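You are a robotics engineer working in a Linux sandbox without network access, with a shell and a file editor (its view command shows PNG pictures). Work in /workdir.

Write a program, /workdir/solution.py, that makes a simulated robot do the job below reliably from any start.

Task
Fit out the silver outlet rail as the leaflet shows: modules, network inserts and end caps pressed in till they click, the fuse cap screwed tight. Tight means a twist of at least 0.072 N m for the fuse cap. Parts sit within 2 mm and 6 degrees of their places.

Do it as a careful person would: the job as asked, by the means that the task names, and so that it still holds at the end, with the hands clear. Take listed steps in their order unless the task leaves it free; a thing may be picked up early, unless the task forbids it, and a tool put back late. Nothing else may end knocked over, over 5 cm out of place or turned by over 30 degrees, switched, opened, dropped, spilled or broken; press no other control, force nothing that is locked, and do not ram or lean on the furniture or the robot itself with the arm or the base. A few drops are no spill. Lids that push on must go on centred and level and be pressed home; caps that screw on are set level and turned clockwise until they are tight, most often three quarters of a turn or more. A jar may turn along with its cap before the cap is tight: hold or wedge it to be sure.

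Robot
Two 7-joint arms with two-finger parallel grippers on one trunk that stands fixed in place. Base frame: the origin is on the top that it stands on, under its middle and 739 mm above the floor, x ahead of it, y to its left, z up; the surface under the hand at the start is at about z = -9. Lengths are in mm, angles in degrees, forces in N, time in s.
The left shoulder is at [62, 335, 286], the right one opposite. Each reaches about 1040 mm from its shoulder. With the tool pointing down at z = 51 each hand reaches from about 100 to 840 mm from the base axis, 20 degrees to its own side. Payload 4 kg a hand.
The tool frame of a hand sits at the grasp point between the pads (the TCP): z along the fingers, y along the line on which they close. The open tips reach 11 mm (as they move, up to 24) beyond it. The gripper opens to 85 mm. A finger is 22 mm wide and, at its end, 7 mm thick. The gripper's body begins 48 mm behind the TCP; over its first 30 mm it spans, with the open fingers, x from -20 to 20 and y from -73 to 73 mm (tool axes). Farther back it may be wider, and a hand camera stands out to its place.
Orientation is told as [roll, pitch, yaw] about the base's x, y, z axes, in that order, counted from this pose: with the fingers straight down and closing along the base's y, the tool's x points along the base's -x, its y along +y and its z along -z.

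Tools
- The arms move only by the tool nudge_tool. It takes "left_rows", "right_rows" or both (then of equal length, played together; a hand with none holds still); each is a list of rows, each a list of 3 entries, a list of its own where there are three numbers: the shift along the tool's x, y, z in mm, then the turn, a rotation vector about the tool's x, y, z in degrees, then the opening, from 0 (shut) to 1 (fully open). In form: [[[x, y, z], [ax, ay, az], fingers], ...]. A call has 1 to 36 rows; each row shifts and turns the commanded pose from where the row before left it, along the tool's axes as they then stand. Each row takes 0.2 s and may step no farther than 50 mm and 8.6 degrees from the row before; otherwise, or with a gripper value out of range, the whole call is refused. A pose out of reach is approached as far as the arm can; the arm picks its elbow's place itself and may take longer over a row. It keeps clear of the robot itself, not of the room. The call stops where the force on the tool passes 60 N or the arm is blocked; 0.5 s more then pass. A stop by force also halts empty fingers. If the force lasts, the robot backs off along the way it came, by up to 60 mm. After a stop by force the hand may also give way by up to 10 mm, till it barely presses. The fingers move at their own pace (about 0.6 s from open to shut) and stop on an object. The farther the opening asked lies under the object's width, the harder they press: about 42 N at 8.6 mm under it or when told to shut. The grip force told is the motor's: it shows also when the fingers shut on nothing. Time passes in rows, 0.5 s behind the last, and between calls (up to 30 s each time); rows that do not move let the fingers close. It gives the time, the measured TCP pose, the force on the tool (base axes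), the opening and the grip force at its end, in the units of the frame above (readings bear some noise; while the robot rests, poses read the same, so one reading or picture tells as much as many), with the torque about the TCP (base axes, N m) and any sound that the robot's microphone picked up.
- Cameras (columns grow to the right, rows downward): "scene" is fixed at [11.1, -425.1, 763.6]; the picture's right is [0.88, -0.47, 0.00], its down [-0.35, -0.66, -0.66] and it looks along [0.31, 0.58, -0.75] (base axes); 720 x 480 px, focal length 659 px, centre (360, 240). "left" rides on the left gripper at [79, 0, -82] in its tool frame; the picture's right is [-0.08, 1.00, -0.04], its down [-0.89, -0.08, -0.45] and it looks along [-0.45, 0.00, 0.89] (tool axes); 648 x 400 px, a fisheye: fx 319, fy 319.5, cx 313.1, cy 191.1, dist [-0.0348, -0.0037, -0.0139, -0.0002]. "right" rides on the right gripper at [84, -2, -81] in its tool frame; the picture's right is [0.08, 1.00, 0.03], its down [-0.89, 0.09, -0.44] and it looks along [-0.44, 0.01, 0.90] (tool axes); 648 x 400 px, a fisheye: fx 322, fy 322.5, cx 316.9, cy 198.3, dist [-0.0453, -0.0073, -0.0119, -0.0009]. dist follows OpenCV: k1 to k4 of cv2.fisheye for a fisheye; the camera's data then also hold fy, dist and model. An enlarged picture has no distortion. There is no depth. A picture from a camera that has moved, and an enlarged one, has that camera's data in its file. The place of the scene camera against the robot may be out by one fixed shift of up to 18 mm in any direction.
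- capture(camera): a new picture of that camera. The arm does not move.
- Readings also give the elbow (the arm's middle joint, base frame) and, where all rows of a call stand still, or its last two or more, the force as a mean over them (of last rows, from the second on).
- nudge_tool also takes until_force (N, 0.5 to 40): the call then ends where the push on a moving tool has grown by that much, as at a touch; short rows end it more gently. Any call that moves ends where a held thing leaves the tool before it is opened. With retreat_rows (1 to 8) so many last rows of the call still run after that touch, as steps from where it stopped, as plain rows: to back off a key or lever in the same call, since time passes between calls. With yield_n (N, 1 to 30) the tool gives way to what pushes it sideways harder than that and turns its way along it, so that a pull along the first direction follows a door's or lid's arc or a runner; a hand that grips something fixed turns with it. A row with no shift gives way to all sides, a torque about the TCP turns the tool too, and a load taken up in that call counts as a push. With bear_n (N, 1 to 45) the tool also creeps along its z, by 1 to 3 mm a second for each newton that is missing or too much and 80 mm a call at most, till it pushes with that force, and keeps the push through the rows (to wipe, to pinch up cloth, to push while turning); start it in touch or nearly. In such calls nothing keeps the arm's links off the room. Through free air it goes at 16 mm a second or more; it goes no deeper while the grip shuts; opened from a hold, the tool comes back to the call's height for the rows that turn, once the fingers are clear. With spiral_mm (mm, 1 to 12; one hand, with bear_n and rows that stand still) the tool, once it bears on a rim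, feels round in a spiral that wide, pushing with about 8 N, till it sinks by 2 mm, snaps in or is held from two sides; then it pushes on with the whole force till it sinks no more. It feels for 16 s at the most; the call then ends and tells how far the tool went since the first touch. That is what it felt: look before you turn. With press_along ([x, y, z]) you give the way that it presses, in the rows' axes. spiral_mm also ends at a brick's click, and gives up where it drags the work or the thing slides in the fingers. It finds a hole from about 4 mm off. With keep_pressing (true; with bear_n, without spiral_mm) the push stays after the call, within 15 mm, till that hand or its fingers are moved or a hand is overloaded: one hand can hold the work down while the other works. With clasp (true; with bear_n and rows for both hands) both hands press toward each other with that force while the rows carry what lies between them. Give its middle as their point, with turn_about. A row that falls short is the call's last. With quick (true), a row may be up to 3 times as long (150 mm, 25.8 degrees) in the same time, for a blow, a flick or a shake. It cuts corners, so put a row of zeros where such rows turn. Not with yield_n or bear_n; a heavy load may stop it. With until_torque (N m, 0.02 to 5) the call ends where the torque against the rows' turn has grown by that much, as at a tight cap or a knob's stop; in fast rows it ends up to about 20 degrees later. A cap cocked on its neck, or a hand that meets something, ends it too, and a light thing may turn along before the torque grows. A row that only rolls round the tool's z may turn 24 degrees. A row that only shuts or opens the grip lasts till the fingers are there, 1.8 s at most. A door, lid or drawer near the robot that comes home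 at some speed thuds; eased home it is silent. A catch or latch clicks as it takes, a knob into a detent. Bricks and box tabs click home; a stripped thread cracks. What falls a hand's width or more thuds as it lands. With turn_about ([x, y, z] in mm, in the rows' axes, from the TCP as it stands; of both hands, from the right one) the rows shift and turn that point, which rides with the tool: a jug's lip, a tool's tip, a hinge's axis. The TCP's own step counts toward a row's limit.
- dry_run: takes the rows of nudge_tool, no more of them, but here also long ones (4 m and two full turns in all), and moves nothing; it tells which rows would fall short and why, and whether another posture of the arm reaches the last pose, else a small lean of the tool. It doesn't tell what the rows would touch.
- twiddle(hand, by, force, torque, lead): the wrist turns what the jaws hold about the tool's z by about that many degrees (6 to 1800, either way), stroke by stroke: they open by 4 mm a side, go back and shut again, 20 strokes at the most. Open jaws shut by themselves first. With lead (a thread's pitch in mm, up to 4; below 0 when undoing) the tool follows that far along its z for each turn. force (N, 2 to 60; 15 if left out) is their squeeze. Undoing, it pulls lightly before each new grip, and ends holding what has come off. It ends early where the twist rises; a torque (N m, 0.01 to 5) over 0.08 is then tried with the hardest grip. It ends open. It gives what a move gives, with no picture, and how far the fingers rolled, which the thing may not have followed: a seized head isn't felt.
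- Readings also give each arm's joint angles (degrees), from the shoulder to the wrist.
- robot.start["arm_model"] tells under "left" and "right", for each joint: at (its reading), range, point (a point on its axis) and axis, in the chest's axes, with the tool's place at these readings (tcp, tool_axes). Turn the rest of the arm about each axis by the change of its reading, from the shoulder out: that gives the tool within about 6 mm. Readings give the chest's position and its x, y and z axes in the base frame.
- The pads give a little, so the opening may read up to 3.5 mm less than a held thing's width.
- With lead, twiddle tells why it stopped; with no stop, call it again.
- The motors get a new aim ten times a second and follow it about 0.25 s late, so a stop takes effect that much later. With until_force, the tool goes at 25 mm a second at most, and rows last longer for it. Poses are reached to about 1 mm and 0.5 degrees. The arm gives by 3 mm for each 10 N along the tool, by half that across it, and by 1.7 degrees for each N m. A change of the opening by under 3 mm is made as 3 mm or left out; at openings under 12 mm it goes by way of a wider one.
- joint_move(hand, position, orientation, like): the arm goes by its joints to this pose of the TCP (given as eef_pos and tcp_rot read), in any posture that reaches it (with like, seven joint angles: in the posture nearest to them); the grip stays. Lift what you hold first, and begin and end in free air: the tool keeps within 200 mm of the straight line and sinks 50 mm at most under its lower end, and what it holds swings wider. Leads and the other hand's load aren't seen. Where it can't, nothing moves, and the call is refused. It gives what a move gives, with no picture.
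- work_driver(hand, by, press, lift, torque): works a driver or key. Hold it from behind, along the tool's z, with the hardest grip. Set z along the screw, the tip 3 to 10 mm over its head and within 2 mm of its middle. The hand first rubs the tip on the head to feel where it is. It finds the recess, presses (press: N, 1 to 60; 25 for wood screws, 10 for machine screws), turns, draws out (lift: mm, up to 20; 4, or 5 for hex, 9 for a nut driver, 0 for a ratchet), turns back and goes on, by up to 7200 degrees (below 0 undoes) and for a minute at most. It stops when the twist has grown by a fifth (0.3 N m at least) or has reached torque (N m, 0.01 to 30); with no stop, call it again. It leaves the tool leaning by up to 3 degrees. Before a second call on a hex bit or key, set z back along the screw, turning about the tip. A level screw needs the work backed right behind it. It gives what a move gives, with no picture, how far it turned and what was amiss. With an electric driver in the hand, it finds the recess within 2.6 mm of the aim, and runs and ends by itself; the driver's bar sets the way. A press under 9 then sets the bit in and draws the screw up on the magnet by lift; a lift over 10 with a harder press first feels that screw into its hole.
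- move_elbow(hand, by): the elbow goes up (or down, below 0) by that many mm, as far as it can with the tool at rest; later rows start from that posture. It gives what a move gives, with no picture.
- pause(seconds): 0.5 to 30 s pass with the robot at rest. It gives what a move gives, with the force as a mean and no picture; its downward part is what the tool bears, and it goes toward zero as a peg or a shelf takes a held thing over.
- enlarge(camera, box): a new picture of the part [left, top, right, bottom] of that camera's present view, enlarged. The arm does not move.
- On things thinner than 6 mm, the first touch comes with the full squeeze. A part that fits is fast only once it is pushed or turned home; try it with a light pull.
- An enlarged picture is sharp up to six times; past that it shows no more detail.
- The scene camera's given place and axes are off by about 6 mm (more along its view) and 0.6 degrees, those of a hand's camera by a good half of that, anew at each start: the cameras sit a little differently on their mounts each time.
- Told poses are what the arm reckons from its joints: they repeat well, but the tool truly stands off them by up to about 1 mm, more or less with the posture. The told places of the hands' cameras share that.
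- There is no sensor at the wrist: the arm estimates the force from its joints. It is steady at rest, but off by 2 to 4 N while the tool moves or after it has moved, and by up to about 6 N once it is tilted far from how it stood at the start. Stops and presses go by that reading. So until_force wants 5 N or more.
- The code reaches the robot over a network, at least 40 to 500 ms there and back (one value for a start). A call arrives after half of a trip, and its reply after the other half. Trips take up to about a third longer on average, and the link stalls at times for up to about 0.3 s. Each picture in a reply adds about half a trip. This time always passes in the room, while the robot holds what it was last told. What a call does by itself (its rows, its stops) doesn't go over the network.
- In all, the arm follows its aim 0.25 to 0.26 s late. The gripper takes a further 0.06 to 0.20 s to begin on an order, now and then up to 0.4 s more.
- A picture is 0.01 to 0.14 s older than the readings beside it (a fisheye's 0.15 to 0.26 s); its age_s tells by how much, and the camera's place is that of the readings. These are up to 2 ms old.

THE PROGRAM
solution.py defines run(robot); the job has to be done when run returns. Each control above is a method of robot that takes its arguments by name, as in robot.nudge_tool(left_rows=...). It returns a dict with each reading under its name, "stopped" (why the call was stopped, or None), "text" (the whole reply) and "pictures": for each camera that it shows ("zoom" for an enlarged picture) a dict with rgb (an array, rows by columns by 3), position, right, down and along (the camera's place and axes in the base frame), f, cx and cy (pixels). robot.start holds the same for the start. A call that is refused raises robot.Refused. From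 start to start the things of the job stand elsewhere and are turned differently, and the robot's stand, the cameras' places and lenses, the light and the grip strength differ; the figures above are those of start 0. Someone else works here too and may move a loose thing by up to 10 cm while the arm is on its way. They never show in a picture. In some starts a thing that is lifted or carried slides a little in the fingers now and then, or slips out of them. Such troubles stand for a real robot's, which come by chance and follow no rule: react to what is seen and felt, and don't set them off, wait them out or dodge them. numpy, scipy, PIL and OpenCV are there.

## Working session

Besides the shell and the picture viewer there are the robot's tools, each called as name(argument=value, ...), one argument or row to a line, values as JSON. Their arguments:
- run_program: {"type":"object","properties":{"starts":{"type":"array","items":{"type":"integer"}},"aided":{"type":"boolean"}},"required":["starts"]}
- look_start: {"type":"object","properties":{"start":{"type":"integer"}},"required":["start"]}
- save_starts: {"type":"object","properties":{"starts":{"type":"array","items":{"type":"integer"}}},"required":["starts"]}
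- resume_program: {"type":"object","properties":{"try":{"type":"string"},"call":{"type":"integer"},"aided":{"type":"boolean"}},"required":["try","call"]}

Start 0 reads:
time: 0.0
left_eef_pos: [429.2, 164.0, 251.7]
left_tcp_rot: [-0.1, 0.0, 0.2]
left_contact_force: [0.0, 0.0, 0.0]
left_torque: [0.0, 0.0, 0.0]
left_opening: 85.3
left_grip_force: 0.1
left_joint angles: [27.1, 16.1, 4.2, 98.0, -1.4, 65.8, 157.2]
left_elbow: [167.1, 280.9, 690.1]
right_eef_pos: [425.2, -176.1, 306.6]
right_tcp_rot: [0.0, -0.1, 0.0]
right_contact_force: [0.0, 0.0, 0.0]
right_torque: [0.0, 0.0, 0.0]
right_opening: 85.3
right_grip_force: 0.0
right_joint angles: [149.4, -45.3, 79.7, 93.8, 44.6, 94.6, 110.6]
right_elbow: [319.0, -470.8, 586.0]
chest position: [-0.1, 0.2, 285.8]
chest axes: [[1.0, 0.0004, 0.0], [-0.0004, 1.0, 0.0], [0.0, 0.0, 1.0]]
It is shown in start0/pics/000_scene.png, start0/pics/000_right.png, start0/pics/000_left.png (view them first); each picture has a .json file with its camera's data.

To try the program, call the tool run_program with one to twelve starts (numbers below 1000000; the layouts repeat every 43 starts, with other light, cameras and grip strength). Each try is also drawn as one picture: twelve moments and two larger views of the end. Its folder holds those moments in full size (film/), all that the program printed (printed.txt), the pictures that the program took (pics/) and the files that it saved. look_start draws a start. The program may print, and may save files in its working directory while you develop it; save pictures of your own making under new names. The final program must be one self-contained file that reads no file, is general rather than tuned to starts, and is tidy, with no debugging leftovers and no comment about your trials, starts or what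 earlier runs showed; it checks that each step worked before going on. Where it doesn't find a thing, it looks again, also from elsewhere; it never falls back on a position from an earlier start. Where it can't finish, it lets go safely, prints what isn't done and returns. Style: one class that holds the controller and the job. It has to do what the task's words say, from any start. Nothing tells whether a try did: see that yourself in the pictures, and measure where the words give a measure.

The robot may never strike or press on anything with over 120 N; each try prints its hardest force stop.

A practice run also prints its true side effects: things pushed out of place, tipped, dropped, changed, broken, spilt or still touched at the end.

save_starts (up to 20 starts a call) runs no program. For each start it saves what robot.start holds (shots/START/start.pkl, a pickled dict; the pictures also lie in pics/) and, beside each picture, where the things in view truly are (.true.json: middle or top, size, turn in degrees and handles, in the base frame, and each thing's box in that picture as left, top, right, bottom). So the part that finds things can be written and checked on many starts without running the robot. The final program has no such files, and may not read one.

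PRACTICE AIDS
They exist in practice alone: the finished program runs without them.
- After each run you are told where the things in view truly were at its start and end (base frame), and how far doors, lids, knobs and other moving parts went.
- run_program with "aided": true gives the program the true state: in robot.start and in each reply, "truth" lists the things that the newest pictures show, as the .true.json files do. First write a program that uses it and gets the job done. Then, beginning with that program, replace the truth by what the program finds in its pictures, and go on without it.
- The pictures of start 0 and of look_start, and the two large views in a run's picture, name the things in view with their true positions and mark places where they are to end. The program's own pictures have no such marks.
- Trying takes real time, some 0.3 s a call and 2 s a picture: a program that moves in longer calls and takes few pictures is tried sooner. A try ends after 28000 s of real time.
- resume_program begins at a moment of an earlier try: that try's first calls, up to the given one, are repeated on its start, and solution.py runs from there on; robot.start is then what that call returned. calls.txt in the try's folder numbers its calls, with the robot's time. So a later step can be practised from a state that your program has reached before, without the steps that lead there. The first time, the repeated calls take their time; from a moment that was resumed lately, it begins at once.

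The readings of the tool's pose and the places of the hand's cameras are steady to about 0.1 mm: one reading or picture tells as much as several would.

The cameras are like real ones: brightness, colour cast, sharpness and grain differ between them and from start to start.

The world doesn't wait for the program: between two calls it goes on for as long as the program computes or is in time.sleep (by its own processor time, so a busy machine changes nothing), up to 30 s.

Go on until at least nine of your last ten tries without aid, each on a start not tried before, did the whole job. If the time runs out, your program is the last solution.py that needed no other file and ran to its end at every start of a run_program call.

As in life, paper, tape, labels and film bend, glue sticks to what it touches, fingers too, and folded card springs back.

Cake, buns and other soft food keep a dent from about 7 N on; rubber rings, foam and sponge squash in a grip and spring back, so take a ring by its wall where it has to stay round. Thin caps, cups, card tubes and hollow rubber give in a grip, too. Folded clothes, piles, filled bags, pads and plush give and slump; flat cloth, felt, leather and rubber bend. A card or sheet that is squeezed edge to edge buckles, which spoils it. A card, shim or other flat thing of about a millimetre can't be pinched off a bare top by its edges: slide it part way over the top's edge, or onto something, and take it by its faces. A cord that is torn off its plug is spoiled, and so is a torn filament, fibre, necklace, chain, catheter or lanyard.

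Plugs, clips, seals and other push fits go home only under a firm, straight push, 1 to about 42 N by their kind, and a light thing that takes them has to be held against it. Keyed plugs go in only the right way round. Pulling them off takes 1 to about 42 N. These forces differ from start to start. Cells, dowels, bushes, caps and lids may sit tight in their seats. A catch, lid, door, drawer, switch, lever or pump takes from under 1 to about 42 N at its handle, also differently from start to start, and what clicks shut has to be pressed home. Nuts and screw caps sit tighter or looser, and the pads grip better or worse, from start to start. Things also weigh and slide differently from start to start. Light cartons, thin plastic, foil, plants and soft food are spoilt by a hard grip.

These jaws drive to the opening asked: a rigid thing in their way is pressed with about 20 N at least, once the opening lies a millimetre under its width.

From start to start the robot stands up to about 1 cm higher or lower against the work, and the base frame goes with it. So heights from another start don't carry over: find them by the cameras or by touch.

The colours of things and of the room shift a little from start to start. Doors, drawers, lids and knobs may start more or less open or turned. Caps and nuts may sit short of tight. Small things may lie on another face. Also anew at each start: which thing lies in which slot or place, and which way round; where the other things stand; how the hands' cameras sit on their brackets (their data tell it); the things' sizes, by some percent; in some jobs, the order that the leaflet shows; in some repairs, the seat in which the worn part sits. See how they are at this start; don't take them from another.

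```bash
cd /workdir && ls -laR . | head -50 && cat start0/pics/*.json; nproc; free -g; python3 -c "import cv2, numpy, scipy; print(cv2.__version__, numpy.__version__, scipy.__version__)"; python3 --version
```

```text
.:
total 16
drwxr-xr-x  4 agent agent 4096 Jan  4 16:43 .
drwxr-xr-x 22 root  root  4096 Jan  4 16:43 ..
drwxr-xr-x  2 agent agent 4096 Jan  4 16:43 pics
drwxr-xr-x  3 agent agent 4096 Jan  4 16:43 start0

./pics:
total 8
drwxr-xr-x 2 agent agent 4096 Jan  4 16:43 .
drwxr-xr-x 4 agent agent 4096 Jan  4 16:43 ..

./start0:
total 12
drwxr-xr-x 3 agent agent 4096 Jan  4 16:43 .
drwxr-xr-x 4 agent agent 4096 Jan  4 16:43 ..
drwxr-xr-x 2 agent agent 4096 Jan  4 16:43 pics

./start0/pics:
total 1192
drwxr-xr-x 2 agent agent   4096 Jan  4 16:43 .
drwxr-xr-x 3 agent agent   4096 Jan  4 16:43 ..
-rw-r--r-- 1 agent agent    272 Jan  1  1970 000_left.json
-rw-r--r-- 1 agent agent 350204 Jan  1  1970 000_left.png
-rw-r--r-- 1 agent agent    275 Jan  1  1970 000_right.json
-rw-r--r-- 1 agent agent 301432 Jan  1  1970 000_right.png
-rw-r--r-- 1 agent agent    195 Jan  1  1970 000_scene.json
-rw-r--r-- 1 agent agent 542186 Jan  1  1970 000_scene.png
{"position": [350.0, 163.9, 335.4], "right": [0.0709, 0.9968, 0.0347], "down": [0.891, -0.079, 0.447], "along": [0.4484, -0.0008, -0.8939], "f": 319.0, "cx": 313.1, "cy": 191.1, "fy": 319.5, "dist": [-0.0348, -0.0037, -0.0139, -0.0002], "model": "fisheye", "age_s": 0.206}{"position": [340.8, -177.9, 387.4], "right": [-0.0829, 0.9961, -0.0291], "down": [0.8913, 0.0873, 0.445], "along": [0.4459, 0.0109, -0.8951], "f": 322.0, "cx": 316.9, "cy": 198.3, "fy": 322.5, "dist": [-0.0453, -0.0073, -0.0119, -0.0009], "model": "fisheye", "age_s": 0.211}{"position": [11.1, -425.1, 763.6], "right": [0.8846, -0.4663, 0.0], "down": [-0.3501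, -0.6641, -0.6606], "along": [0.3081, 0.5844, -0.7507], "f": 659.4, "cx": 360.0, "cy": 240.0, "age_s": 0.051}2
               total        used        free      shared  buff/cache   available
Mem:               3           0           3           0           0           3
Swap:              0           0           0
4.12.0 2.3.5 1.16.1
Python 3.13.15
```

View /workdir/start0/pics/000_scene.png

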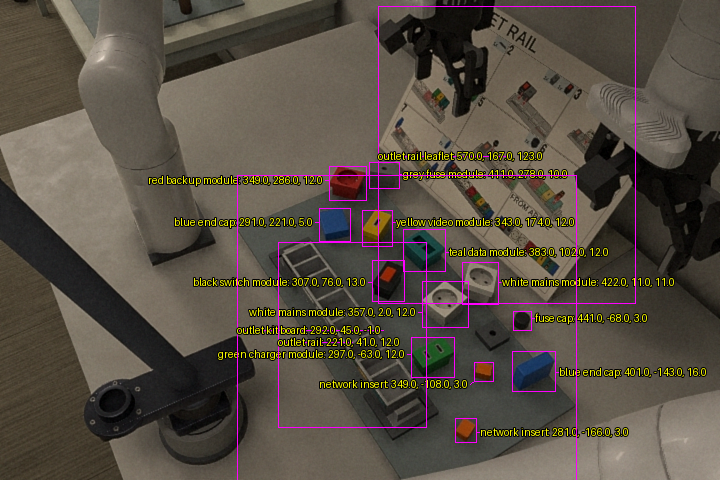

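View /workdir/start0/pics/000_right.png

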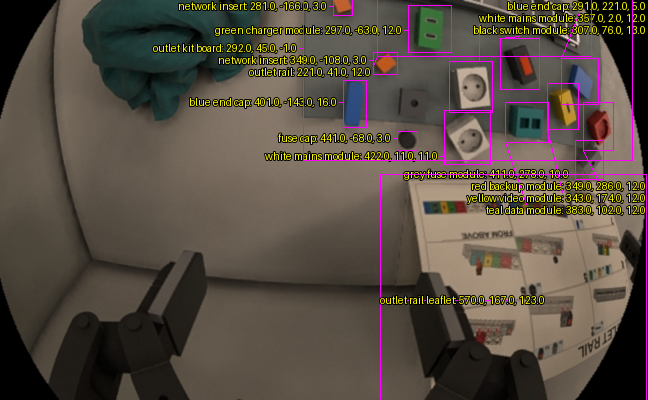

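View /workdir/start0/pics/000_left.png

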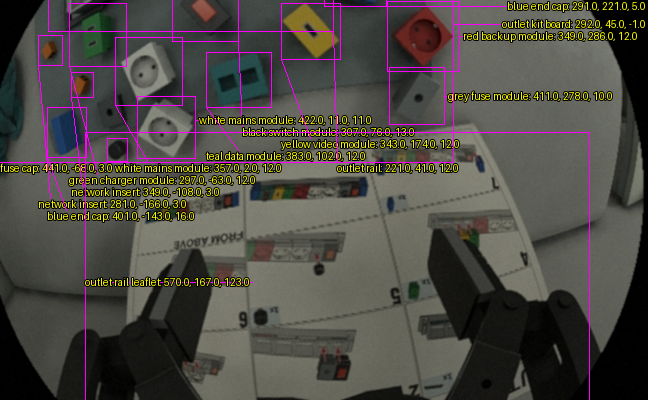

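save_starts(
  starts=[0,1,2,3,4,5,6,7,8,9,10,11,12,13,14,15,16,17,18,19],
)

```text
shots/0: start.pkl, pics/000_scene.true.json, pics/000_right.true.json, pics/000_left.true.json
shots/1: start.pkl, pics/000_scene.true.json, pics/000_right.true.json, pics/000_left.true.json
shots/2: start.pkl, pics/000_scene.true.json, pics/000_right.true.json, pics/000_left.true.json
shots/3: start.pkl, pics/000_scene.true.json, pics/000_right.true.json, pics/000_left.true.json
shots/4: start.pkl, pics/000_scene.true.json, pics/000_right.true.json, pics/000_left.true.json
shots/5: start.pkl, pics/000_scene.true.json, pics/000_right.true.json, pics/000_left.true.json
shots/6: start.pkl, pics/000_scene.true.json, pics/000_right.true.json, pics/000_left.true.json
shots/7: start.pkl, pics/000_scene.true.json, pics/000_right.true.json, pics/000_left.true.json
shots/8: start.pkl, pics/000_scene.true.json, pics/000_right.true.json, pics/000_left.true.json
shots/9: start.pkl, pics/000_scene.true.json, pics/000_right.true.json, pics/000_left.true.json
shots/10: start.pkl, pics/000_scene.true.json, pics/000_right.true.json, pics/000_left.true.json
shots/11: start.pkl, pics/000_scene.true.json, pics/000_right.true.json, pics/000_left.true.json
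shots/12: start.pkl, pics/000_scene.true.json, pics/000_right.true.json, pics/000_left.true.json
shots/13: start.pkl, pics/000_scene.true.json, pics/000_right.true.json, pics/000_left.true.json
shots/14: start.pkl, pics/000_scene.true.json, pics/000_right.true.json, pics/000_left.true.json
shots/15: start.pkl, pics/000_scene.true.json, pics/000_right.true.json, pics/000_left.true.json
shots/16: start.pkl, pics/000_scene.true.json, pics/000_right.true.json, pics/000_left.true.json
shots/17: start.pkl, pics/000_scene.true.json, pics/000_right.true.json, pics/000_left.true.json
shots/18: start.pkl, pics/000_scene.true.json, pics/000_right.true.json, pics/000_left.true.json
shots/19: start.pkl, pics/000_scene.true.json, pics/000_right.true.json, pics/000_left.true.json
```

```bash
cd /workdir && ls -R shots | head -30; cat shots/0/pics/*scene*.true.json
```

```text
shots:
0
1
10
11
12
13
14
15
16
17
18
19
2
3
4
5
6
7
8
9

shots/0:
pics
start.pkl

shots/0/pics:
000_left.json
000_left.png
000_left.true.json
{"time_s": 0.0, "things": [{"name": "black switch module", "centre": [307.0, 76.0, 13.0], "size": [28.0, 49.0, 34.0], "yaw": -56.0, "tilt": 0, "foot_top_z": [-4.0, 30.0], "box": [372, 260, 404, 301]}, {"name": "grey fuse module", "centre": [411.0, 278.0, 10.0], "size": [28.0, 49.0, 31.0], "yaw": -119.0, "tilt": 11, "foot_top_z": [-11.0, 30.0], "box": [369, 162, 399, 188]}, {"name": "white mains module", "centre": [357.0, 2.0, 12.0], "size": [42.0, 49.0, 31.0], "yaw": -73.0, "tilt": 0, "foot_top_z": [-4.0, 27.0], "box": [422, 281, 468, 327]}, {"name": "white mains module", "centre": [422.0, 11.0, 11.0], "size": [42.0, 49.0, 31.0], "yaw": 135.0, "tilt": 12, "foot_top_z": [-11.0, 33.0], "box": [462, 262, 498, 304]}, {"name": "red backup module", "centre": [349.0, 286.0, 12.0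], "size": [42.0, 49.0, 31.0], "yaw": -137.0, "tilt": 0, "foot_top_z": [-4.0, 27.0], "box": [329, 166, 366, 200]}, {"name": "green charger module", "centre": [297.0, -63.0, 12.0], "size": [28.0, 49.0, 31.0], "yaw": -88.0, "tilt": 0, "foot_top_z": [-4.0, 27.0], "box": [411, 337, 454, 377]}, {"name": "yellow video module", "centre": [343.0, 174.0, 12.0], "size": [28.0, 49.0, 31.0], "yaw": -54.0, "tilt": 0, "foot_top_z": [-4.0, 27.0], "box": [362, 210, 392, 246]}, {"name": "teal data module", "centre": [383.0, 102.0, 12.0], "size": [42.0, 49.0, 31.0], "yaw": -171.0, "tilt": 0, "foot_top_z": [-4.0, 27.0], "box": [403, 229, 445, 271]}, {"name": "fuse cap", "centre": [441.0, -68.0, 3.0], "size": [22.0, 22.0, 25.0], "yaw": 81.0, "tilt": 0, "foot_top_z": [-9.0, 16.0], "box": [513, 311, 531, 330]}, {"name": "network insert", "centre": [349.0, -108.0, 3.0], "size": [14.0, 16.0, 20.0], "yaw": -55.0, "tilt": 90, "foot_top_z": [-4.0, 10.0], "box": [474, 362, 493, 381]}, {"name": "blue end cap", "centre": [291.0, 221.0, 5.0], "size": [17.0, 49.0, 39.0], "yaw": -13.0, "tilt": 90, "foot_top_z": [-4.0, 14.0], "box": [319, 208, 350, 241]}, {"name": "network insert", "centre": [281.0, -166.0, 3.0], "size": [14.0, 16.0, 20.0], "yaw": -160.0, "tilt": 90, "foot_top_z": [-4.0, 10.0], "box": [455, 418, 476, 442]}, {"name": "blue end cap", "centre": [401.0, -143.0, 16.0], "size": [17.0, 49.0, 39.0], "yaw": 90.0, "tilt": 0, "foot_top_z": [-4.0, 35.0], "box": [512, 351, 555, 391]}, {"name": "outlet rail leaflet", "centre": [570.0, 167.0, 123.0], "size": [420.0, 193.0, 265.0], "yaw": -83.0, "tilt": 0, "foot_top_z": [-9.0, 256.0], "box": [378, 6, 635, 303]}, {"name": "outlet kit board", "centre": [292.0, 45.0, -1.0], "size": [509.0, 245.0, 17.0], "yaw": -86.0, "tilt": 0, "foot_top_z": [-9.0, 8.0], "box":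 [237, 175, 576, 480]}, {"name": "outlet rail", "centre": [221.0, 41.0, 12.0], "size": [322.0, 49.0, 32.0], "yaw": -86.0, "tilt": 0, "foot_top_z": [-4.0, 28.0], "box": [278, 242, 426, 427]}]}
```

```bash
cd /workdir && python3 -c "
import pickle
d=pickle.load(open('shots/0/start.pkl','rb'))
for k,v in d.items():
    if k=='pictures':
        for c,p in v.items(): print(c,{a:(b if a!='rgb' else b.shape) for a,b in p.items()})
    else: print(k,':',v)
"
cat > lib_show.py <<'E'
import json,sys,glob
for s in sys.argv[1:]:
    seen={}
    for c in ['scene','left','right']:
        t=json.load(open(f'shots/{s}/pics/000_{c}.true.json'))
        for th in t['things']:
            seen[(th['name'],tuple(th['centre']))]=th
    print('start',s)
    for k in sorted(seen):
        th=seen[k]; print('  %-22s'%th['name'],th['centre'],th['size'],th['yaw'],th['tilt'],th['foot_top_z'],{a:b for a,b in th.items() if a not in('name','centre','size','yaw','tilt','foot_top_z','box')} or '')
E
python3 lib_show.py 1 2 3 4 5
```

```text
stopped : None
text : time: 0.0
left_eef_pos: [429.2, 164.0, 251.7]
left_tcp_rot: [-0.1, 0.0, 0.2]
left_contact_force: [0.0, 0.0, 0.0]
left_torque: [0.0, 0.0, 0.0]
left_opening: 85.3
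left_grip_force: 0.1
left_joint angles: [27.1, 16.1, 4.2, 98.0, -1.4, 65.8, 157.2]
left_elbow: [167.1, 280.9, 690.1]
right_eef_pos: [425.2, -176.1, 306.6]
right_tcp_rot: [0.0, -0.1, 0.0]
right_contact_force: [0.0, 0.0, 0.0]
right_torque: [0.0, 0.0, 0.0]
right_opening: 85.3
right_grip_force: 0.0
right_joint angles: [149.4, -45.3, 79.7, 93.8, 44.6, 94.6, 110.6]
right_elbow: [319.0, -470.8, 586.0]
chest position: [-0.1, 0.2, 285.8]
chest axes: [[1.0, 0.0004, 0.0], [-0.0004, 1.0, 0.0], [0.0, 0.0, 1.0]]
time : 0.0
left_eef_pos : [429.2, 164.0, 251.7]
left_tcp_rot : [-0.1, 0.0, 0.2]
left_contact_force : [0.0, 0.0, 0.0]
left_torque : [0.0, 0.0, 0.0]
left_opening : 85.3
left_grip_force : 0.1
left_joint angles : [27.1, 16.1, 4.2, 98.0, -1.4, 65.8, 157.2]
left_elbow : [167.1, 280.9, 690.1]
right_eef_pos : [425.2, -176.1, 306.6]
right_tcp_rot : [0.0, -0.1, 0.0]
right_contact_force : [0.0, 0.0, 0.0]
right_torque : [0.0, 0.0, 0.0]
right_opening : 85.3
right_grip_force : 0.0
right_joint angles : [149.4, -45.3, 79.7, 93.8, 44.6, 94.6, 110.6]
right_elbow : [319.0, -470.8, 586.0]
chest position : [-0.1, 0.2, 285.8]
chest axes : [[1.0, 0.0004, 0.0], [-0.0004, 1.0, 0.0], [0.0, 0.0, 1.0]]
scene {'position': array([  11.1, -425.1,  763.6]), 'right': array([ 0.8846, -0.4663,  0.    ]), 'down': array([-0.3501, -0.6641, -0.6606]), 'along': array([ 0.3081,  0.5844, -0.7507]), 'f': 659.4, 'cx': 360.0, 'cy': 240.0, 'age_s': 0.051, 'rgb': (480, 720, 3)}
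right {'position': array([ 340.8, -177.9,  387.4]), 'right': array([-0.0829,  0.9961, -0.0291]), 'down': array([0.8913, 0.0873, 0.445 ]), 'along': array([ 0.4459,  0.0109, -0.8951]), 'f': 322.0, 'cx': 316.9, 'cy': 198.3, 'fy': 322.5, 'dist': array([-0.0453, -0.0073, -0.0119, -0.0009]), 'model': 'fisheye', 'age_s': 0.211, 'rgb': (400, 648, 3)}
left {'position': array([350. , 163.9, 335.4]), 'right': array([0.0709, 0.9968, 0.0347]), 'down': array([ 0.891, -0.079,  0.447]), 'along': array([ 4.484e-01, -8.000e-04, -8.939e-01]), 'f': 319.0, 'cx': 313.1, 'cy': 191.1, 'fy': 319.5, 'dist': array([-0.0348, -0.0037, -0.0139, -0.0002]), 'model': 'fisheye', 'age_s': 0.206, 'rgb': (400, 648, 3)}
arm_model : {'left': {'at': [27.15, 16.14, 4.17, 98.02, -1.4, 65.8, 157.21], 'range': [[-175.0, 175.0], [-126.0, 126.0], [-175.0, 175.0], [2.0, 145.0], [-175.0, 175.0], [-117.0, 117.0], [-175.0, 175.0]], 'point': [[60.0, 330.0, -128.3], [62.5, 334.8, 0.0], [117.4, 313.8, 202.1], [167.0, 281.2, 404.1], [340.0, 202.2, 318.8], [429.2, 164.8, 275.5], [429.2, 164.3, 108.0]], 'axis': [[0.0, 0.0, -1.0], [0.4563, 0.8898, 0.0], [0.2474, -0.1269, 0.9606], [0.3929, 0.9194, 0.0202], [0.8425, -0.351, -0.4087], [0.3838, 0.9234, -0.0021], [0.0005, -0.0024, -1.0]], 'slides': [False, False, False, False, False, False, False], 'tcp': [429.3, 163.9, -34.0], 'tool_axes': [[-1.0, -0.0039, -0.0005], [-0.0039, 1.0, -0.0025], [0.0005, -0.0024, -1.0]]}, 'right': {'at': [149.35, -45.29, 79.66, 93.77, 44.6, 94.6, 110.62], 'range': [[-175.0, 175.0], [-126.0, 126.0], [-175.0, 175.0], [2.0, 145.0], [-175.0, 175.0], [-117.0, 117.0], [-175.0, 175.0]], 'point': [[60.0, -330.0, -128.3], [62.7, -325.4, 0.0], [194.6, -396.1, 148.0], [318.9, -471.0, 300.5], [387.8, -275.4, 321.8], [424.9, -176.5, 330.4], [424.9, -176.4, 163.0]],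 'axis': [[0.0, 0.0, 1.0], [-0.5097, -0.8603, 0.0], [-0.6114, 0.3622, -0.7035], [-0.6869, 0.1984, 0.6991], [-0.3517, -0.9326, -0.0809], [-0.9356, 0.353, -0.001], [-0.0013, -0.0004, 1.0]], 'slides': [False, False, False, False, False, False, False], 'tcp': [425.1, -176.4, 20.9], 'tool_axes': [[-1.0, 0.0009, -0.0012], [0.0009, 1.0, 0.0004], [0.0013, 0.0004, -1.0]]}}
start 1
  black switch module    [389.0, 206.0, 20.0] [31.0, 55.0, 38.0] 144.0 0 [1.0, 39.0] 
  blue end cap           [303.0, -44.0, 10.0] [19.0, 55.0, 43.0] 29.0 90 [1.0, 20.0] 
  blue end cap           [444.0, 410.0, 10.0] [19.0, 55.0, 43.0] 97.0 90 [1.0, 20.0] 
  fuse cap               [450.0, -25.0, 16.0] [24.0, 24.0, 28.0] -31.0 5 [1.0, 32.0] 
  green charger module   [512.0, 242.0, 18.0] [31.0, 55.0, 35.0] -70.0 0 [1.0, 36.0] 
  grey fuse module       [505.0, 363.0, 18.0] [31.0, 55.0, 35.0] -180.0 0 [1.0, 36.0] 
  network insert         [403.0, -135.0, 9.0] [16.0, 18.0, 23.0] 149.0 90 [1.0, 17.0] 
  network insert         [465.0, 20.0, 9.0] [16.0, 18.0, 23.0] -15.0 90 [1.0, 17.0] 
  outlet kit board       [361.0, 150.0, 4.0] [569.0, 274.0, 19.0] -105.0 0 [-6.0, 13.0] 
  outlet rail leaflet    [624.0, 50.0, 127.0] [420.0, 193.0, 265.0] -105.0 0 [-6.0, 260.0] 
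  red backup module      [422.0, 323.0, 18.0] [47.0, 55.0, 35.0] 140.0 0 [1.0, 36.0] 
  teal data module       [454.0, 170.0, 18.0] [47.0, 55.0, 35.0] 146.0 0 [1.0, 36.0] Traceback (most recent call last):
  File "/workdir/lib_show.py", line 10, in <module>
    th=seen[k]; print('  %-22s'%th['name'],th['centre'],th['size'],th['yaw'],th['tilt'],th['foot_top_z'],{a:b for a,b in th.items() if a not in('name','centre','size','yaw','tilt','foot_top_z','box')} or '')
                                                        ~~^^^^^^^^
KeyError: 'size'
```

```bash
cd /workdir && mkdir -p v && python3 -c "
import cv2,numpy as np
ims=[cv2.imread(f'shots/{s}/pics/000_scene.png') for s in range(0,6)]
cv2.imwrite('v/a.png',np.vstack([np.hstack(ims[i:i+2]) for i in (0,2,4)]))
"
```

```text
(no output)
```

View /workdir/v/a.png

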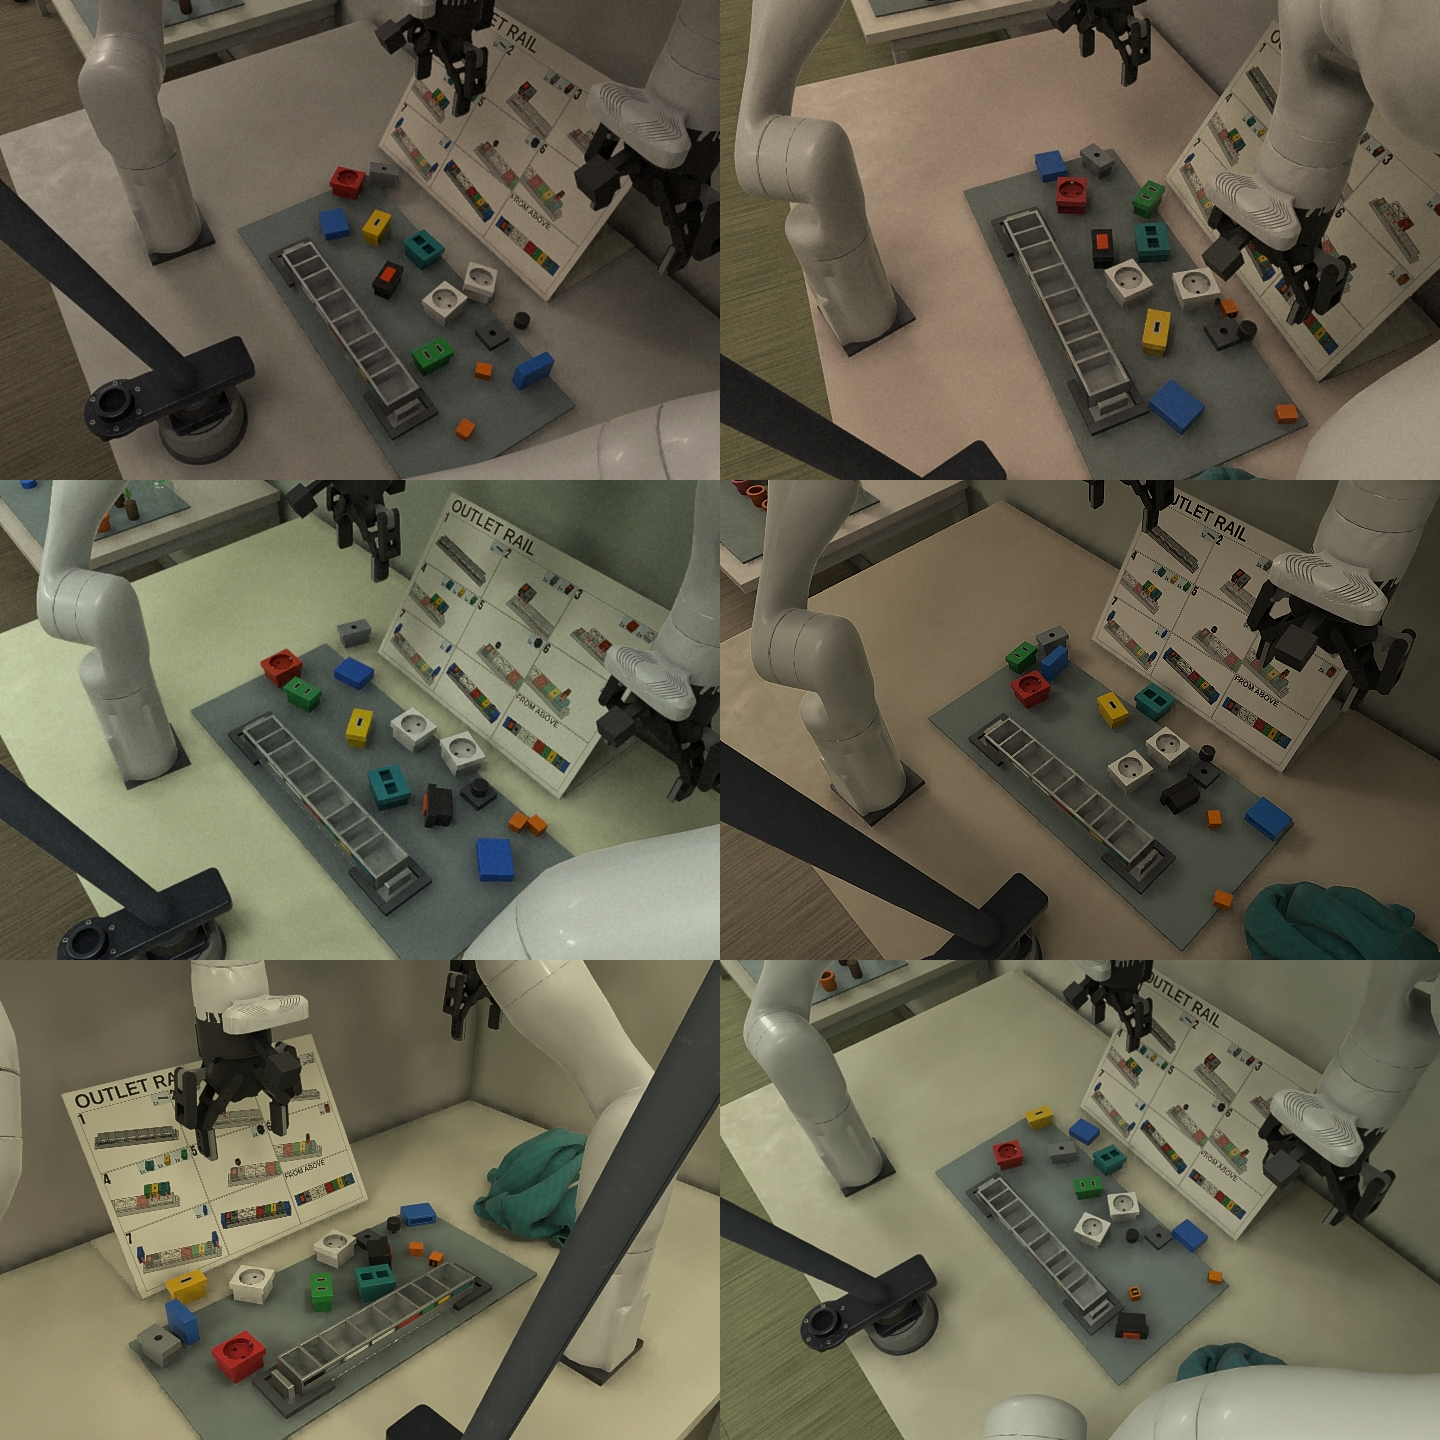

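save_starts(
  starts=[20,21,22,23,24,25,26,27,28,29,30,31,32,33,34,35,36,37,38,39],
)

```text
shots/20: start.pkl, pics/000_scene.true.json, pics/000_right.true.json, pics/000_left.true.json
shots/21: start.pkl, pics/000_scene.true.json, pics/000_right.true.json, pics/000_left.true.json
shots/22: start.pkl, pics/000_scene.true.json, pics/000_right.true.json, pics/000_left.true.json
shots/23: start.pkl, pics/000_scene.true.json, pics/000_right.true.json, pics/000_left.true.json
shots/24: start.pkl, pics/000_scene.true.json, pics/000_right.true.json, pics/000_left.true.json
shots/25: start.pkl, pics/000_scene.true.json, pics/000_right.true.json, pics/000_left.true.json
shots/26: start.pkl, pics/000_scene.true.json, pics/000_right.true.json, pics/000_left.true.json
shots/27: start.pkl, pics/000_scene.true.json, pics/000_right.true.json, pics/000_left.true.json
shots/28: start.pkl, pics/000_scene.true.json, pics/000_right.true.json, pics/000_left.true.json
shots/29: start.pkl, pics/000_scene.true.json, pics/000_right.true.json, pics/000_left.true.json
shots/30: start.pkl, pics/000_scene.true.json, pics/000_right.true.json, pics/000_left.true.json
shots/31: start.pkl, pics/000_scene.true.json, pics/000_right.true.json, pics/000_left.true.json
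shots/32: start.pkl, pics/000_scene.true.json, pics/000_right.true.json, pics/000_left.true.json
shots/33: start.pkl, pics/000_scene.true.json, pics/000_right.true.json, pics/000_left.true.json
shots/34: start.pkl, pics/000_scene.true.json, pics/000_right.true.json, pics/000_left.true.json
shots/35: start.pkl, pics/000_scene.true.json, pics/000_right.true.json, pics/000_left.true.json
shots/36: start.pkl, pics/000_scene.true.json, pics/000_right.true.json, pics/000_left.true.json
shots/37: start.pkl, pics/000_scene.true.json, pics/000_right.true.json, pics/000_left.true.json
shots/38: start.pkl, pics/000_scene.true.json, pics/000_right.true.json, pics/000_left.true.json
shots/39: start.pkl, pics/000_scene.true.json, pics/000_right.true.json, pics/000_left.true.json
```

save_starts(
  starts=[40,41,42,43,44,45,86],
)

```text
shots/40: start.pkl, pics/000_scene.true.json, pics/000_right.true.json, pics/000_left.true.json
shots/41: start.pkl, pics/000_scene.true.json, pics/000_right.true.json, pics/000_left.true.json
shots/42: start.pkl, pics/000_scene.true.json, pics/000_right.true.json, pics/000_left.true.json
shots/43: start.pkl, pics/000_scene.true.json, pics/000_right.true.json, pics/000_left.true.json
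shots/44: start.pkl, pics/000_scene.true.json, pics/000_right.true.json, pics/000_left.true.json
shots/45: start.pkl, pics/000_scene.true.json, pics/000_right.true.json, pics/000_left.true.json
shots/86: start.pkl, pics/000_scene.true.json, pics/000_right.true.json, pics/000_left.true.json
```

```bash
cd /workdir; cat > lib_show.py <<'E'
import json,sys,glob
def load(s):
    seen={}
    for c in ['scene','left','right']:
        t=json.load(open(f'shots/{s}/pics/000_{c}.true.json'))
        for th in t['things']:
            seen[(th['name'],str(th.get('centre',th.get('top'))))]=th
    return [seen[k] for k in sorted(seen)]
if __name__=='__main__':
  for s in sys.argv[1:]:
    print('start',s)
    for th in load(s):
        print('  %-22s'%th['name'],*[b if a in('centre','size','yaw','tilt','foot_top_z') else (a,b) for a,b in th.items() if a not in('name','box')])
E
python3 lib_show.py 0 43 86 1 44 2 3 4
```

```text
start 0
  black switch module    [307.0, 76.0, 13.0] [28.0, 49.0, 34.0] -56.0 0 [-4.0, 30.0]
  blue end cap           [291.0, 221.0, 5.0] [17.0, 49.0, 39.0] -13.0 90 [-4.0, 14.0]
  blue end cap           [401.0, -143.0, 16.0] [17.0, 49.0, 39.0] 90.0 0 [-4.0, 35.0]
  fuse cap               [441.0, -68.0, 3.0] [22.0, 22.0, 25.0] 81.0 0 [-9.0, 16.0]
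  green charger module   [297.0, -63.0, 12.0] [28.0, 49.0, 31.0] -88.0 0 [-4.0, 27.0]
  grey fuse module       [411.0, 278.0, 10.0] [28.0, 49.0, 31.0] -119.0 11 [-11.0, 30.0]
  network insert         [281.0, -166.0, 3.0] [14.0, 16.0, 20.0] -160.0 90 [-4.0, 10.0]
  network insert         [349.0, -108.0, 3.0] [14.0, 16.0, 20.0] -55.0 90 [-4.0, 10.0]
  outlet kit board       [292.0, 45.0, -1.0] [509.0, 245.0, 17.0] -86.0 0 [-9.0, 8.0]
  outlet rail            [221.0, 41.0, 12.0] [322.0, 49.0, 32.0] -86.0 0 [-4.0, 28.0]
  outlet rail leaflet    [570.0, 167.0, 123.0] [420.0, 193.0, 265.0] -83.0 0 [-9.0, 256.0]
  red backup module      [349.0, 286.0, 12.0] [42.0, 49.0, 31.0] -137.0 0 [-4.0, 27.0]
  teal data module       [383.0, 102.0, 12.0] [42.0, 49.0, 31.0] -171.0 0 [-4.0, 27.0]
  white mains module     [357.0, 2.0, 12.0] [42.0, 49.0, 31.0] -73.0 0 [-4.0, 27.0]
  white mains module     [422.0, 11.0, 11.0] [42.0, 49.0, 31.0] 135.0 12 [-11.0, 33.0]
  yellow video module    [343.0, 174.0, 12.0] [28.0, 49.0, 31.0] -54.0 0 [-4.0, 27.0]
start 43
  black switch module    [307.0, 76.0, 13.0] [28.0, 49.0, 34.0] -56.0 0 [-4.0, 30.0]
  blue end cap           [291.0, 221.0, 5.0] [17.0, 49.0, 39.0] -13.0 90 [-4.0, 14.0]
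  blue end cap           [401.0, -143.0, 16.0] [17.0, 49.0, 39.0] 90.0 0 [-4.0, 35.0]
  fuse cap               [441.0, -68.0, 3.0] [22.0, 22.0, 25.0] 81.0 0 [-9.0, 16.0]
  green charger module   [297.0, -63.0, 12.0] [28.0, 49.0, 31.0] -88.0 0 [-4.0, 27.0]
  grey fuse module       [411.0, 278.0, 10.0] [28.0, 49.0, 31.0] -119.0 11 [-11.0, 30.0]
  network insert         [281.0, -166.0, 3.0] [14.0, 16.0, 20.0] -160.0 90 [-4.0, 10.0]
  network insert         [349.0, -108.0, 3.0] [14.0, 16.0, 20.0] -55.0 90 [-4.0, 10.0]
  outlet kit board       [292.0, 45.0, -1.0] [509.0, 245.0, 17.0] -86.0 0 [-9.0, 8.0]
  outlet rail            [221.0, 41.0, 12.0] [322.0, 49.0, 32.0] -86.0 0 [-4.0, 28.0]
  outlet rail leaflet    [570.0, 167.0, 123.0] [420.0, 193.0, 265.0] -83.0 0 [-9.0, 256.0]
  red backup module      [349.0, 286.0, 12.0] [42.0, 49.0, 31.0] -137.0 0 [-4.0, 27.0]
  teal data module       [383.0, 102.0, 12.0] [42.0, 49.0, 31.0] -171.0 0 [-4.0, 27.0]
  white mains module     [357.0, 2.0, 12.0] [42.0, 49.0, 31.0] -73.0 0 [-4.0, 27.0]
  white mains module     [422.0, 11.0, 11.0] [42.0, 49.0, 31.0] 135.0 12 [-11.0, 33.0]
  yellow video module    [343.0, 174.0, 12.0] [28.0, 49.0, 31.0] -54.0 0 [-4.0, 27.0]
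start 86
  black switch module    [307.0, 76.0, 13.0] [28.0, 49.0, 34.0] -56.0 0 [-4.0, 30.0]
  blue end cap           [291.0, 221.0, 5.0] [17.0, 49.0, 39.0] -13.0 90 [-4.0, 14.0]
  blue end cap           [401.0, -143.0, 16.0] [17.0, 49.0, 39.0] 90.0 0 [-4.0, 35.0]
  fuse cap               [441.0, -68.0, 3.0] [22.0, 22.0, 25.0] 81.0 0 [-9.0, 16.0]
  green charger module   [297.0, -63.0, 12.0] [28.0, 49.0, 31.0] -88.0 0 [-4.0, 27.0]
  grey fuse module       [411.0, 278.0, 10.0] [28.0, 49.0, 31.0] -119.0 11 [-11.0, 30.0]
  network insert         [281.0, -166.0, 3.0] [14.0, 16.0, 20.0] -160.0 90 [-4.0, 10.0]
  network insert         [349.0, -108.0, 3.0] [14.0, 16.0, 20.0] -55.0 90 [-4.0, 10.0]
  outlet kit board       [292.0, 45.0, -1.0] [509.0, 245.0, 17.0] -86.0 0 [-9.0, 8.0]
  outlet rail leaflet    [570.0, 167.0, 123.0] [420.0, 193.0, 265.0] -83.0 0 [-9.0, 256.0]
  red backup module      [349.0, 286.0, 12.0] [42.0, 49.0, 31.0] -137.0 0 [-4.0, 27.0]
  teal data module       [383.0, 102.0, 12.0] [42.0, 49.0, 31.0] -171.0 0 [-4.0, 27.0]
  teal t-shirt           [298.0, -371.0, 32.0] ('corners', [[157.0, -378.0, -8.0], [300.0, -491.0, -2.0], [440.0, -404.0, 3.0], [305.0, -257.0, 20.0]]) ('top_z', 131.0) ('own_corners', [[436.0, -406.0, -8.0], [298.0, -390.0, -8.0], [379.0, -289.0, -7.0], [372.0, -445.0, -9.0]]) ('lies_open', 0.13) ('neck', [157.0, -370.0, 0.0])
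  white mains module     [357.0, 2.0, 12.0] [42.0, 49.0, 31.0] -73.0 0 [-4.0, 27.0]
  white mains module     [422.0, 11.0, 11.0] [42.0, 49.0, 31.0] 135.0 12 [-11.0, 33.0]
  yellow video module    [343.0, 174.0, 12.0] [28.0, 49.0, 31.0] -54.0 0 [-4.0, 27.0]
start 1
  black switch module    [389.0, 206.0, 20.0] [31.0, 55.0, 38.0] 144.0 0 [1.0, 39.0]
  blue end cap           [303.0, -44.0, 10.0] [19.0, 55.0, 43.0] 29.0 90 [1.0, 20.0]
  blue end cap           [444.0, 410.0, 10.0] [19.0, 55.0, 43.0] 97.0 90 [1.0, 20.0]
  fuse cap               [450.0, -25.0, 16.0] [24.0, 24.0, 28.0] -31.0 5 [1.0, 32.0]
  green charger module   [512.0, 242.0, 18.0] [31.0, 55.0, 35.0] -70.0 0 [1.0, 36.0]
  grey fuse module       [505.0, 363.0, 18.0] [31.0, 55.0, 35.0] -180.0 0 [1.0, 36.0]
  network insert         [403.0, -135.0, 9.0] [16.0, 18.0, 23.0] 149.0 90 [1.0, 17.0]
  network insert         [465.0, 20.0, 9.0] [16.0, 18.0, 23.0] -15.0 90 [1.0, 17.0]
  outlet kit board       [361.0, 150.0, 4.0] [569.0, 274.0, 19.0] -105.0 0 [-6.0, 13.0]
  outlet rail leaflet    [624.0, 50.0, 127.0] [420.0, 193.0, 265.0] -105.0 0 [-6.0, 260.0]
  red backup module      [422.0, 323.0, 18.0] [47.0, 55.0, 35.0] 140.0 0 [1.0, 36.0]
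  teal data module       [454.0, 170.0, 18.0] [47.0, 55.0, 35.0] 146.0 0 [1.0, 36.0]
  teal t-shirt           [237.0, -247.0, 35.0] ('corners', [[101.0, -210.0, -4.0], [202.0, -361.0, 2.0], [361.0, -323.0, 7.0], [279.0, -141.0, 24.0]]) ('top_z', 135.0) ('own_corners', [[357.0, -324.0, -4.0], [232.0, -265.0, -4.0], [339.0, -194.0, -3.0], [284.0, -341.0, -5.0]]) ('lies_open', 0.13) ('neck', [104.0, -203.0, 4.0])
  white mains module     [376.0, 133.0, 18.0] [47.0, 55.0, 35.0] -9.0 0 [1.0, 36.0]
  white mains module     [445.0, 68.0, 18.0] [47.0, 55.0, 35.0] -116.0 0 [1.0, 36.0]
  yellow video module    [351.0, 47.0, 18.0] [31.0, 55.0, 35.0] -50.0 0 [1.0, 36.0]
start 44
  black switch module    [389.0, 206.0, 20.0] [31.0, 55.0, 38.0] 144.0 0 [1.0, 39.0]
  blue end cap           [303.0, -44.0, 10.0] [19.0, 55.0, 43.0] 29.0 90 [1.0, 20.0]
  blue end cap           [444.0, 410.0, 10.0] [19.0, 55.0, 43.0] 97.0 90 [1.0, 20.0]
  fuse cap               [454.0, -10.0, 16.0] [24.0, 24.0, 28.0] 108.0 5 [1.0, 32.0]
  green charger module   [512.0, 242.0, 18.0] [31.0, 55.0, 35.0] -70.0 0 [1.0, 36.0]
  grey fuse module       [505.0, 363.0, 18.0] [31.0, 55.0, 35.0] -180.0 0 [1.0, 36.0]
  network insert         [403.0, -135.0, 9.0] [16.0, 18.0, 23.0] 149.0 90 [1.0, 17.0]
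  network insert         [465.0, 20.0, 9.0] [16.0, 18.0, 23.0] -15.0 90 [1.0, 17.0]
  outlet kit board       [361.0, 150.0, 4.0] [569.0, 274.0, 19.0] -105.0 0 [-6.0, 13.0]
  outlet rail leaflet    [624.0, 50.0, 127.0] [420.0, 193.0, 265.0] -105.0 0 [-6.0, 260.0]
  red backup module      [422.0, 323.0, 18.0] [47.0, 55.0, 35.0] 140.0 0 [1.0, 36.0]
  teal data module       [454.0, 170.0, 18.0] [47.0, 55.0, 35.0] 146.0 0 [1.0, 36.0]
  teal t-shirt           [237.0, -247.0, 35.0] ('corners', [[101.0, -210.0, -4.0], [202.0, -361.0, 2.0], [361.0, -323.0, 7.0], [279.0, -141.0, 24.0]]) ('top_z', 135.0) ('own_corners', [[357.0, -324.0, -4.0], [232.0, -265.0, -4.0], [339.0, -194.0, -3.0], [284.0, -341.0, -5.0]]) ('lies_open', 0.13) ('neck', [104.0, -203.0, 4.0])
  white mains module     [376.0, 133.0, 18.0] [47.0, 55.0, 35.0] -9.0 0 [1.0, 36.0]
  white mains module     [445.0, 68.0, 18.0] [47.0, 55.0, 35.0] -116.0 0 [1.0, 36.0]
  yellow video module    [351.0, 47.0, 18.0] [31.0, 55.0, 35.0] -50.0 0 [1.0, 36.0]
start 2
  black switch module    [388.0, 14.0, 21.0] [31.0, 56.0, 39.0] -34.0 84 [4.0, 39.0]
  blue end cap           [407.0, -94.0, 16.0] [20.0, 56.0, 44.0] 161.0 90 [6.0, 26.0]
  blue end cap           [425.0, 322.0, 16.0] [20.0, 56.0, 44.0] 24.0 90 [6.0, 26.0]
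  fuse cap               [456.0, 7.0, 22.0] [25.0, 25.0, 29.0] -121.0 0 [8.0, 36.0]
  green charger module   [321.0, 308.0, 24.0] [31.0, 56.0, 35.0] 24.0 0 [6.0, 41.0]
  grey fuse module       [476.0, 412.0, 17.0] [31.0, 56.0, 35.0] -99.0 0 [0.0, 35.0]
  network insert         [472.0, -62.0, 14.0] [16.0, 18.0, 23.0] -163.0 90 [6.0, 22.0]
  network insert         [492.0, -79.0, 14.0] [16.0, 18.0, 23.0] -97.0 90 [6.0, 22.0]
  outlet kit board       [331.0, 124.0, 9.0] [578.0, 278.0, 19.0] -82.0 0 [0.0, 19.0]
  outlet rail leaflet    [622.0, 167.0, 132.0] [420.0, 193.0, 265.0] -82.0 0 [0.0, 265.0]
  red backup module      [320.0, 385.0, 24.0] [48.0, 56.0, 35.0] 99.0 0 [6.0, 41.0]
  teal data module       [343.0, 74.0, 24.0] [48.0, 56.0, 35.0] 167.0 0 [6.0, 41.0]
  teal t-shirt           [371.0, -290.0, 41.0] ('corners', [[232.0, -309.0, 1.0], [384.0, -409.0, 7.0], [516.0, -311.0, 12.0], [369.0, -176.0, 29.0]]) ('top_z', 140.0) ('own_corners', [[512.0, -314.0, 1.0], [374.0, -308.0, 1.0], [445.0, -202.0, 2.0], [452.0, -358.0, 0.0]]) ('lies_open', 0.13) ('neck', [232.0, -301.0, 9.0])
  white mains module     [436.0, 151.0, 24.0] [48.0, 56.0, 35.0] 10.0 0 [6.0, 41.0]
  white mains module     [472.0, 72.0, 24.0] [48.0, 56.0, 35.0] 172.0 0 [6.0, 41.0]
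  yellow video module    [365.0, 196.0, 24.0] [31.0, 56.0, 35.0] -42.0 0 [6.0, 41.0]
start 3
  black switch module    [344.0, -34.0, 11.0] [30.0, 52.0, 36.0] -107.0 84 [-5.0, 28.0]
  blue end cap           [398.0, -151.0, 6.0] [19.0, 52.0, 41.0] -5.0 90 [-3.0, 15.0]
  blue end cap           [418.0, 287.0, 18.0] [19.0, 52.0, 41.0] 94.0 0 [-3.0, 38.0]
  fuse cap               [431.0, -22.0, 11.0] [23.0, 23.0, 27.0] 124.0 13 [-6.0, 27.0]
  green charger module   [391.0, 342.0, 14.0] [30.0, 52.0, 33.0] -87.0 0 [-3.0, 30.0]
  grey fuse module       [459.0, 331.0, 13.0] [30.0, 52.0, 33.0] 74.0 0 [-3.0, 30.0]
  network insert         [250.0, -169.0, 4.0] [15.0, 17.0, 22.0] -84.0 90 [-3.0, 12.0]
  network insert         [346.0, -92.0, 4.0] [15.0, 17.0, 22.0] -148.0 90 [-3.0, 12.0]
  outlet kit board       [313.0, 96.0, 0.0] [544.0, 262.0, 18.0] -94.0 0 [-9.0, 9.0]
  outlet rail leaflet    [604.0, 76.0, 123.0] [420.0, 193.0, 265.0] -95.0 0 [-9.0, 256.0]
  red backup module      [347.0, 278.0, 14.0] [45.0, 52.0, 33.0] -103.0 0 [-3.0, 30.0]
  teal data module       [465.0, 105.0, 7.0] [45.0, 52.0, 33.0] 175.0 0 [-9.0, 24.0]
  teal t-shirt           [265.0, -317.0, 32.0] ('corners', [[124.0, -306.0, -8.0], [251.0, -436.0, -2.0], [401.0, -369.0, 3.0], [286.0, -205.0, 20.0]]) ('top_z', 132.0) ('own_corners', [[397.0, -370.0, -8.0], [263.0, -336.0, -8.0], [355.0, -246.0, -7.0], [329.0, -400.0, -8.0]]) ('lies_open', 0.13) ('neck', [126.0, -299.0, 0.0])
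  white mains module     [324.0, 46.0, 14.0] [45.0, 52.0, 33.0] -103.0 0 [-3.0, 30.0]
  white mains module     [398.0, 30.0, 14.0] [45.0, 52.0, 33.0] 172.0 0 [-3.0, 30.0]
  yellow video module    [402.0, 144.0, 14.0] [30.0, 52.0, 33.0] -21.0 0 [-3.0, 30.0]
start 4
  black switch module    [369.0, -254.0, 10.0] [29.0, 51.0, 35.0] 52.0 84 [-6.0, 26.0]
  blue end cap           [413.0, -383.0, 5.0] [18.0, 51.0, 40.0] 154.0 90 [-4.0, 14.0]
  blue end cap           [426.0, 45.0, 16.0] [18.0, 51.0, 40.0] 91.0 0 [-4.0, 36.0]
  fuse cap               [411.0, -324.0, 9.0] [22.0, 22.0, 26.0] -93.0 0 [-4.0, 22.0]
  green charger module   [353.0, -128.0, 12.0] [29.0, 51.0, 32.0] -126.0 0 [-4.0, 28.0]
  grey fuse module       [407.0, 87.0, 12.0] [29.0, 51.0, 32.0] 99.0 0 [-4.0, 28.0]
  network insert         [309.0, -313.0, 3.0] [15.0, 17.0, 21.0] -86.0 90 [-4.0, 11.0]
  network insert         [347.0, -310.0, 3.0] [15.0, 17.0, 21.0] 58.0 90 [-4.0, 11.0]
  outlet kit board       [326.0, -150.0, -1.0] [524.0, 253.0, 17.0] -92.0 0 [-10.0, 8.0]
  outlet rail            [253.0, -148.0, 13.0] [332.0, 51.0, 33.0] -92.0 0 [-4.0, 29.0]
  red backup module      [325.0, 25.0, 12.0] [43.0, 51.0, 32.0] 1.0 0 [-4.0, 28.0]
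  teal data module       [320.0, -197.0, 12.0] [43.0, 51.0, 32.0] 152.0 0 [-4.0, 28.0]
  teal t-shirt           [294.0, -566.0, 31.0] ('corners', [[153.0, -560.0, -8.0], [285.0, -685.0, -2.0], [432.0, -612.0, 3.0], [311.0, -453.0, 20.0]]) ('top_z', 131.0) ('own_corners', [[429.0, -613.0, -8.0], [293.0, -584.0, -8.0], [382.0, -491.0, -7.0], [361.0, -646.0, -9.0]]) ('lies_open', 0.13) ('neck', [154.0, -552.0, -1.0])
  white mains module     [421.0, -209.0, 12.0] [43.0, 51.0, 32.0] -166.0 0 [-4.0, 28.0]
  white mains module     [432.0, -68.0, 12.0] [43.0, 51.0, 32.0] -57.0 0 [-4.0, 28.0]
  yellow video module    [493.0, 1.0, 6.0] [29.0, 51.0, 32.0] 175.0 0 [-10.0, 22.0]
```

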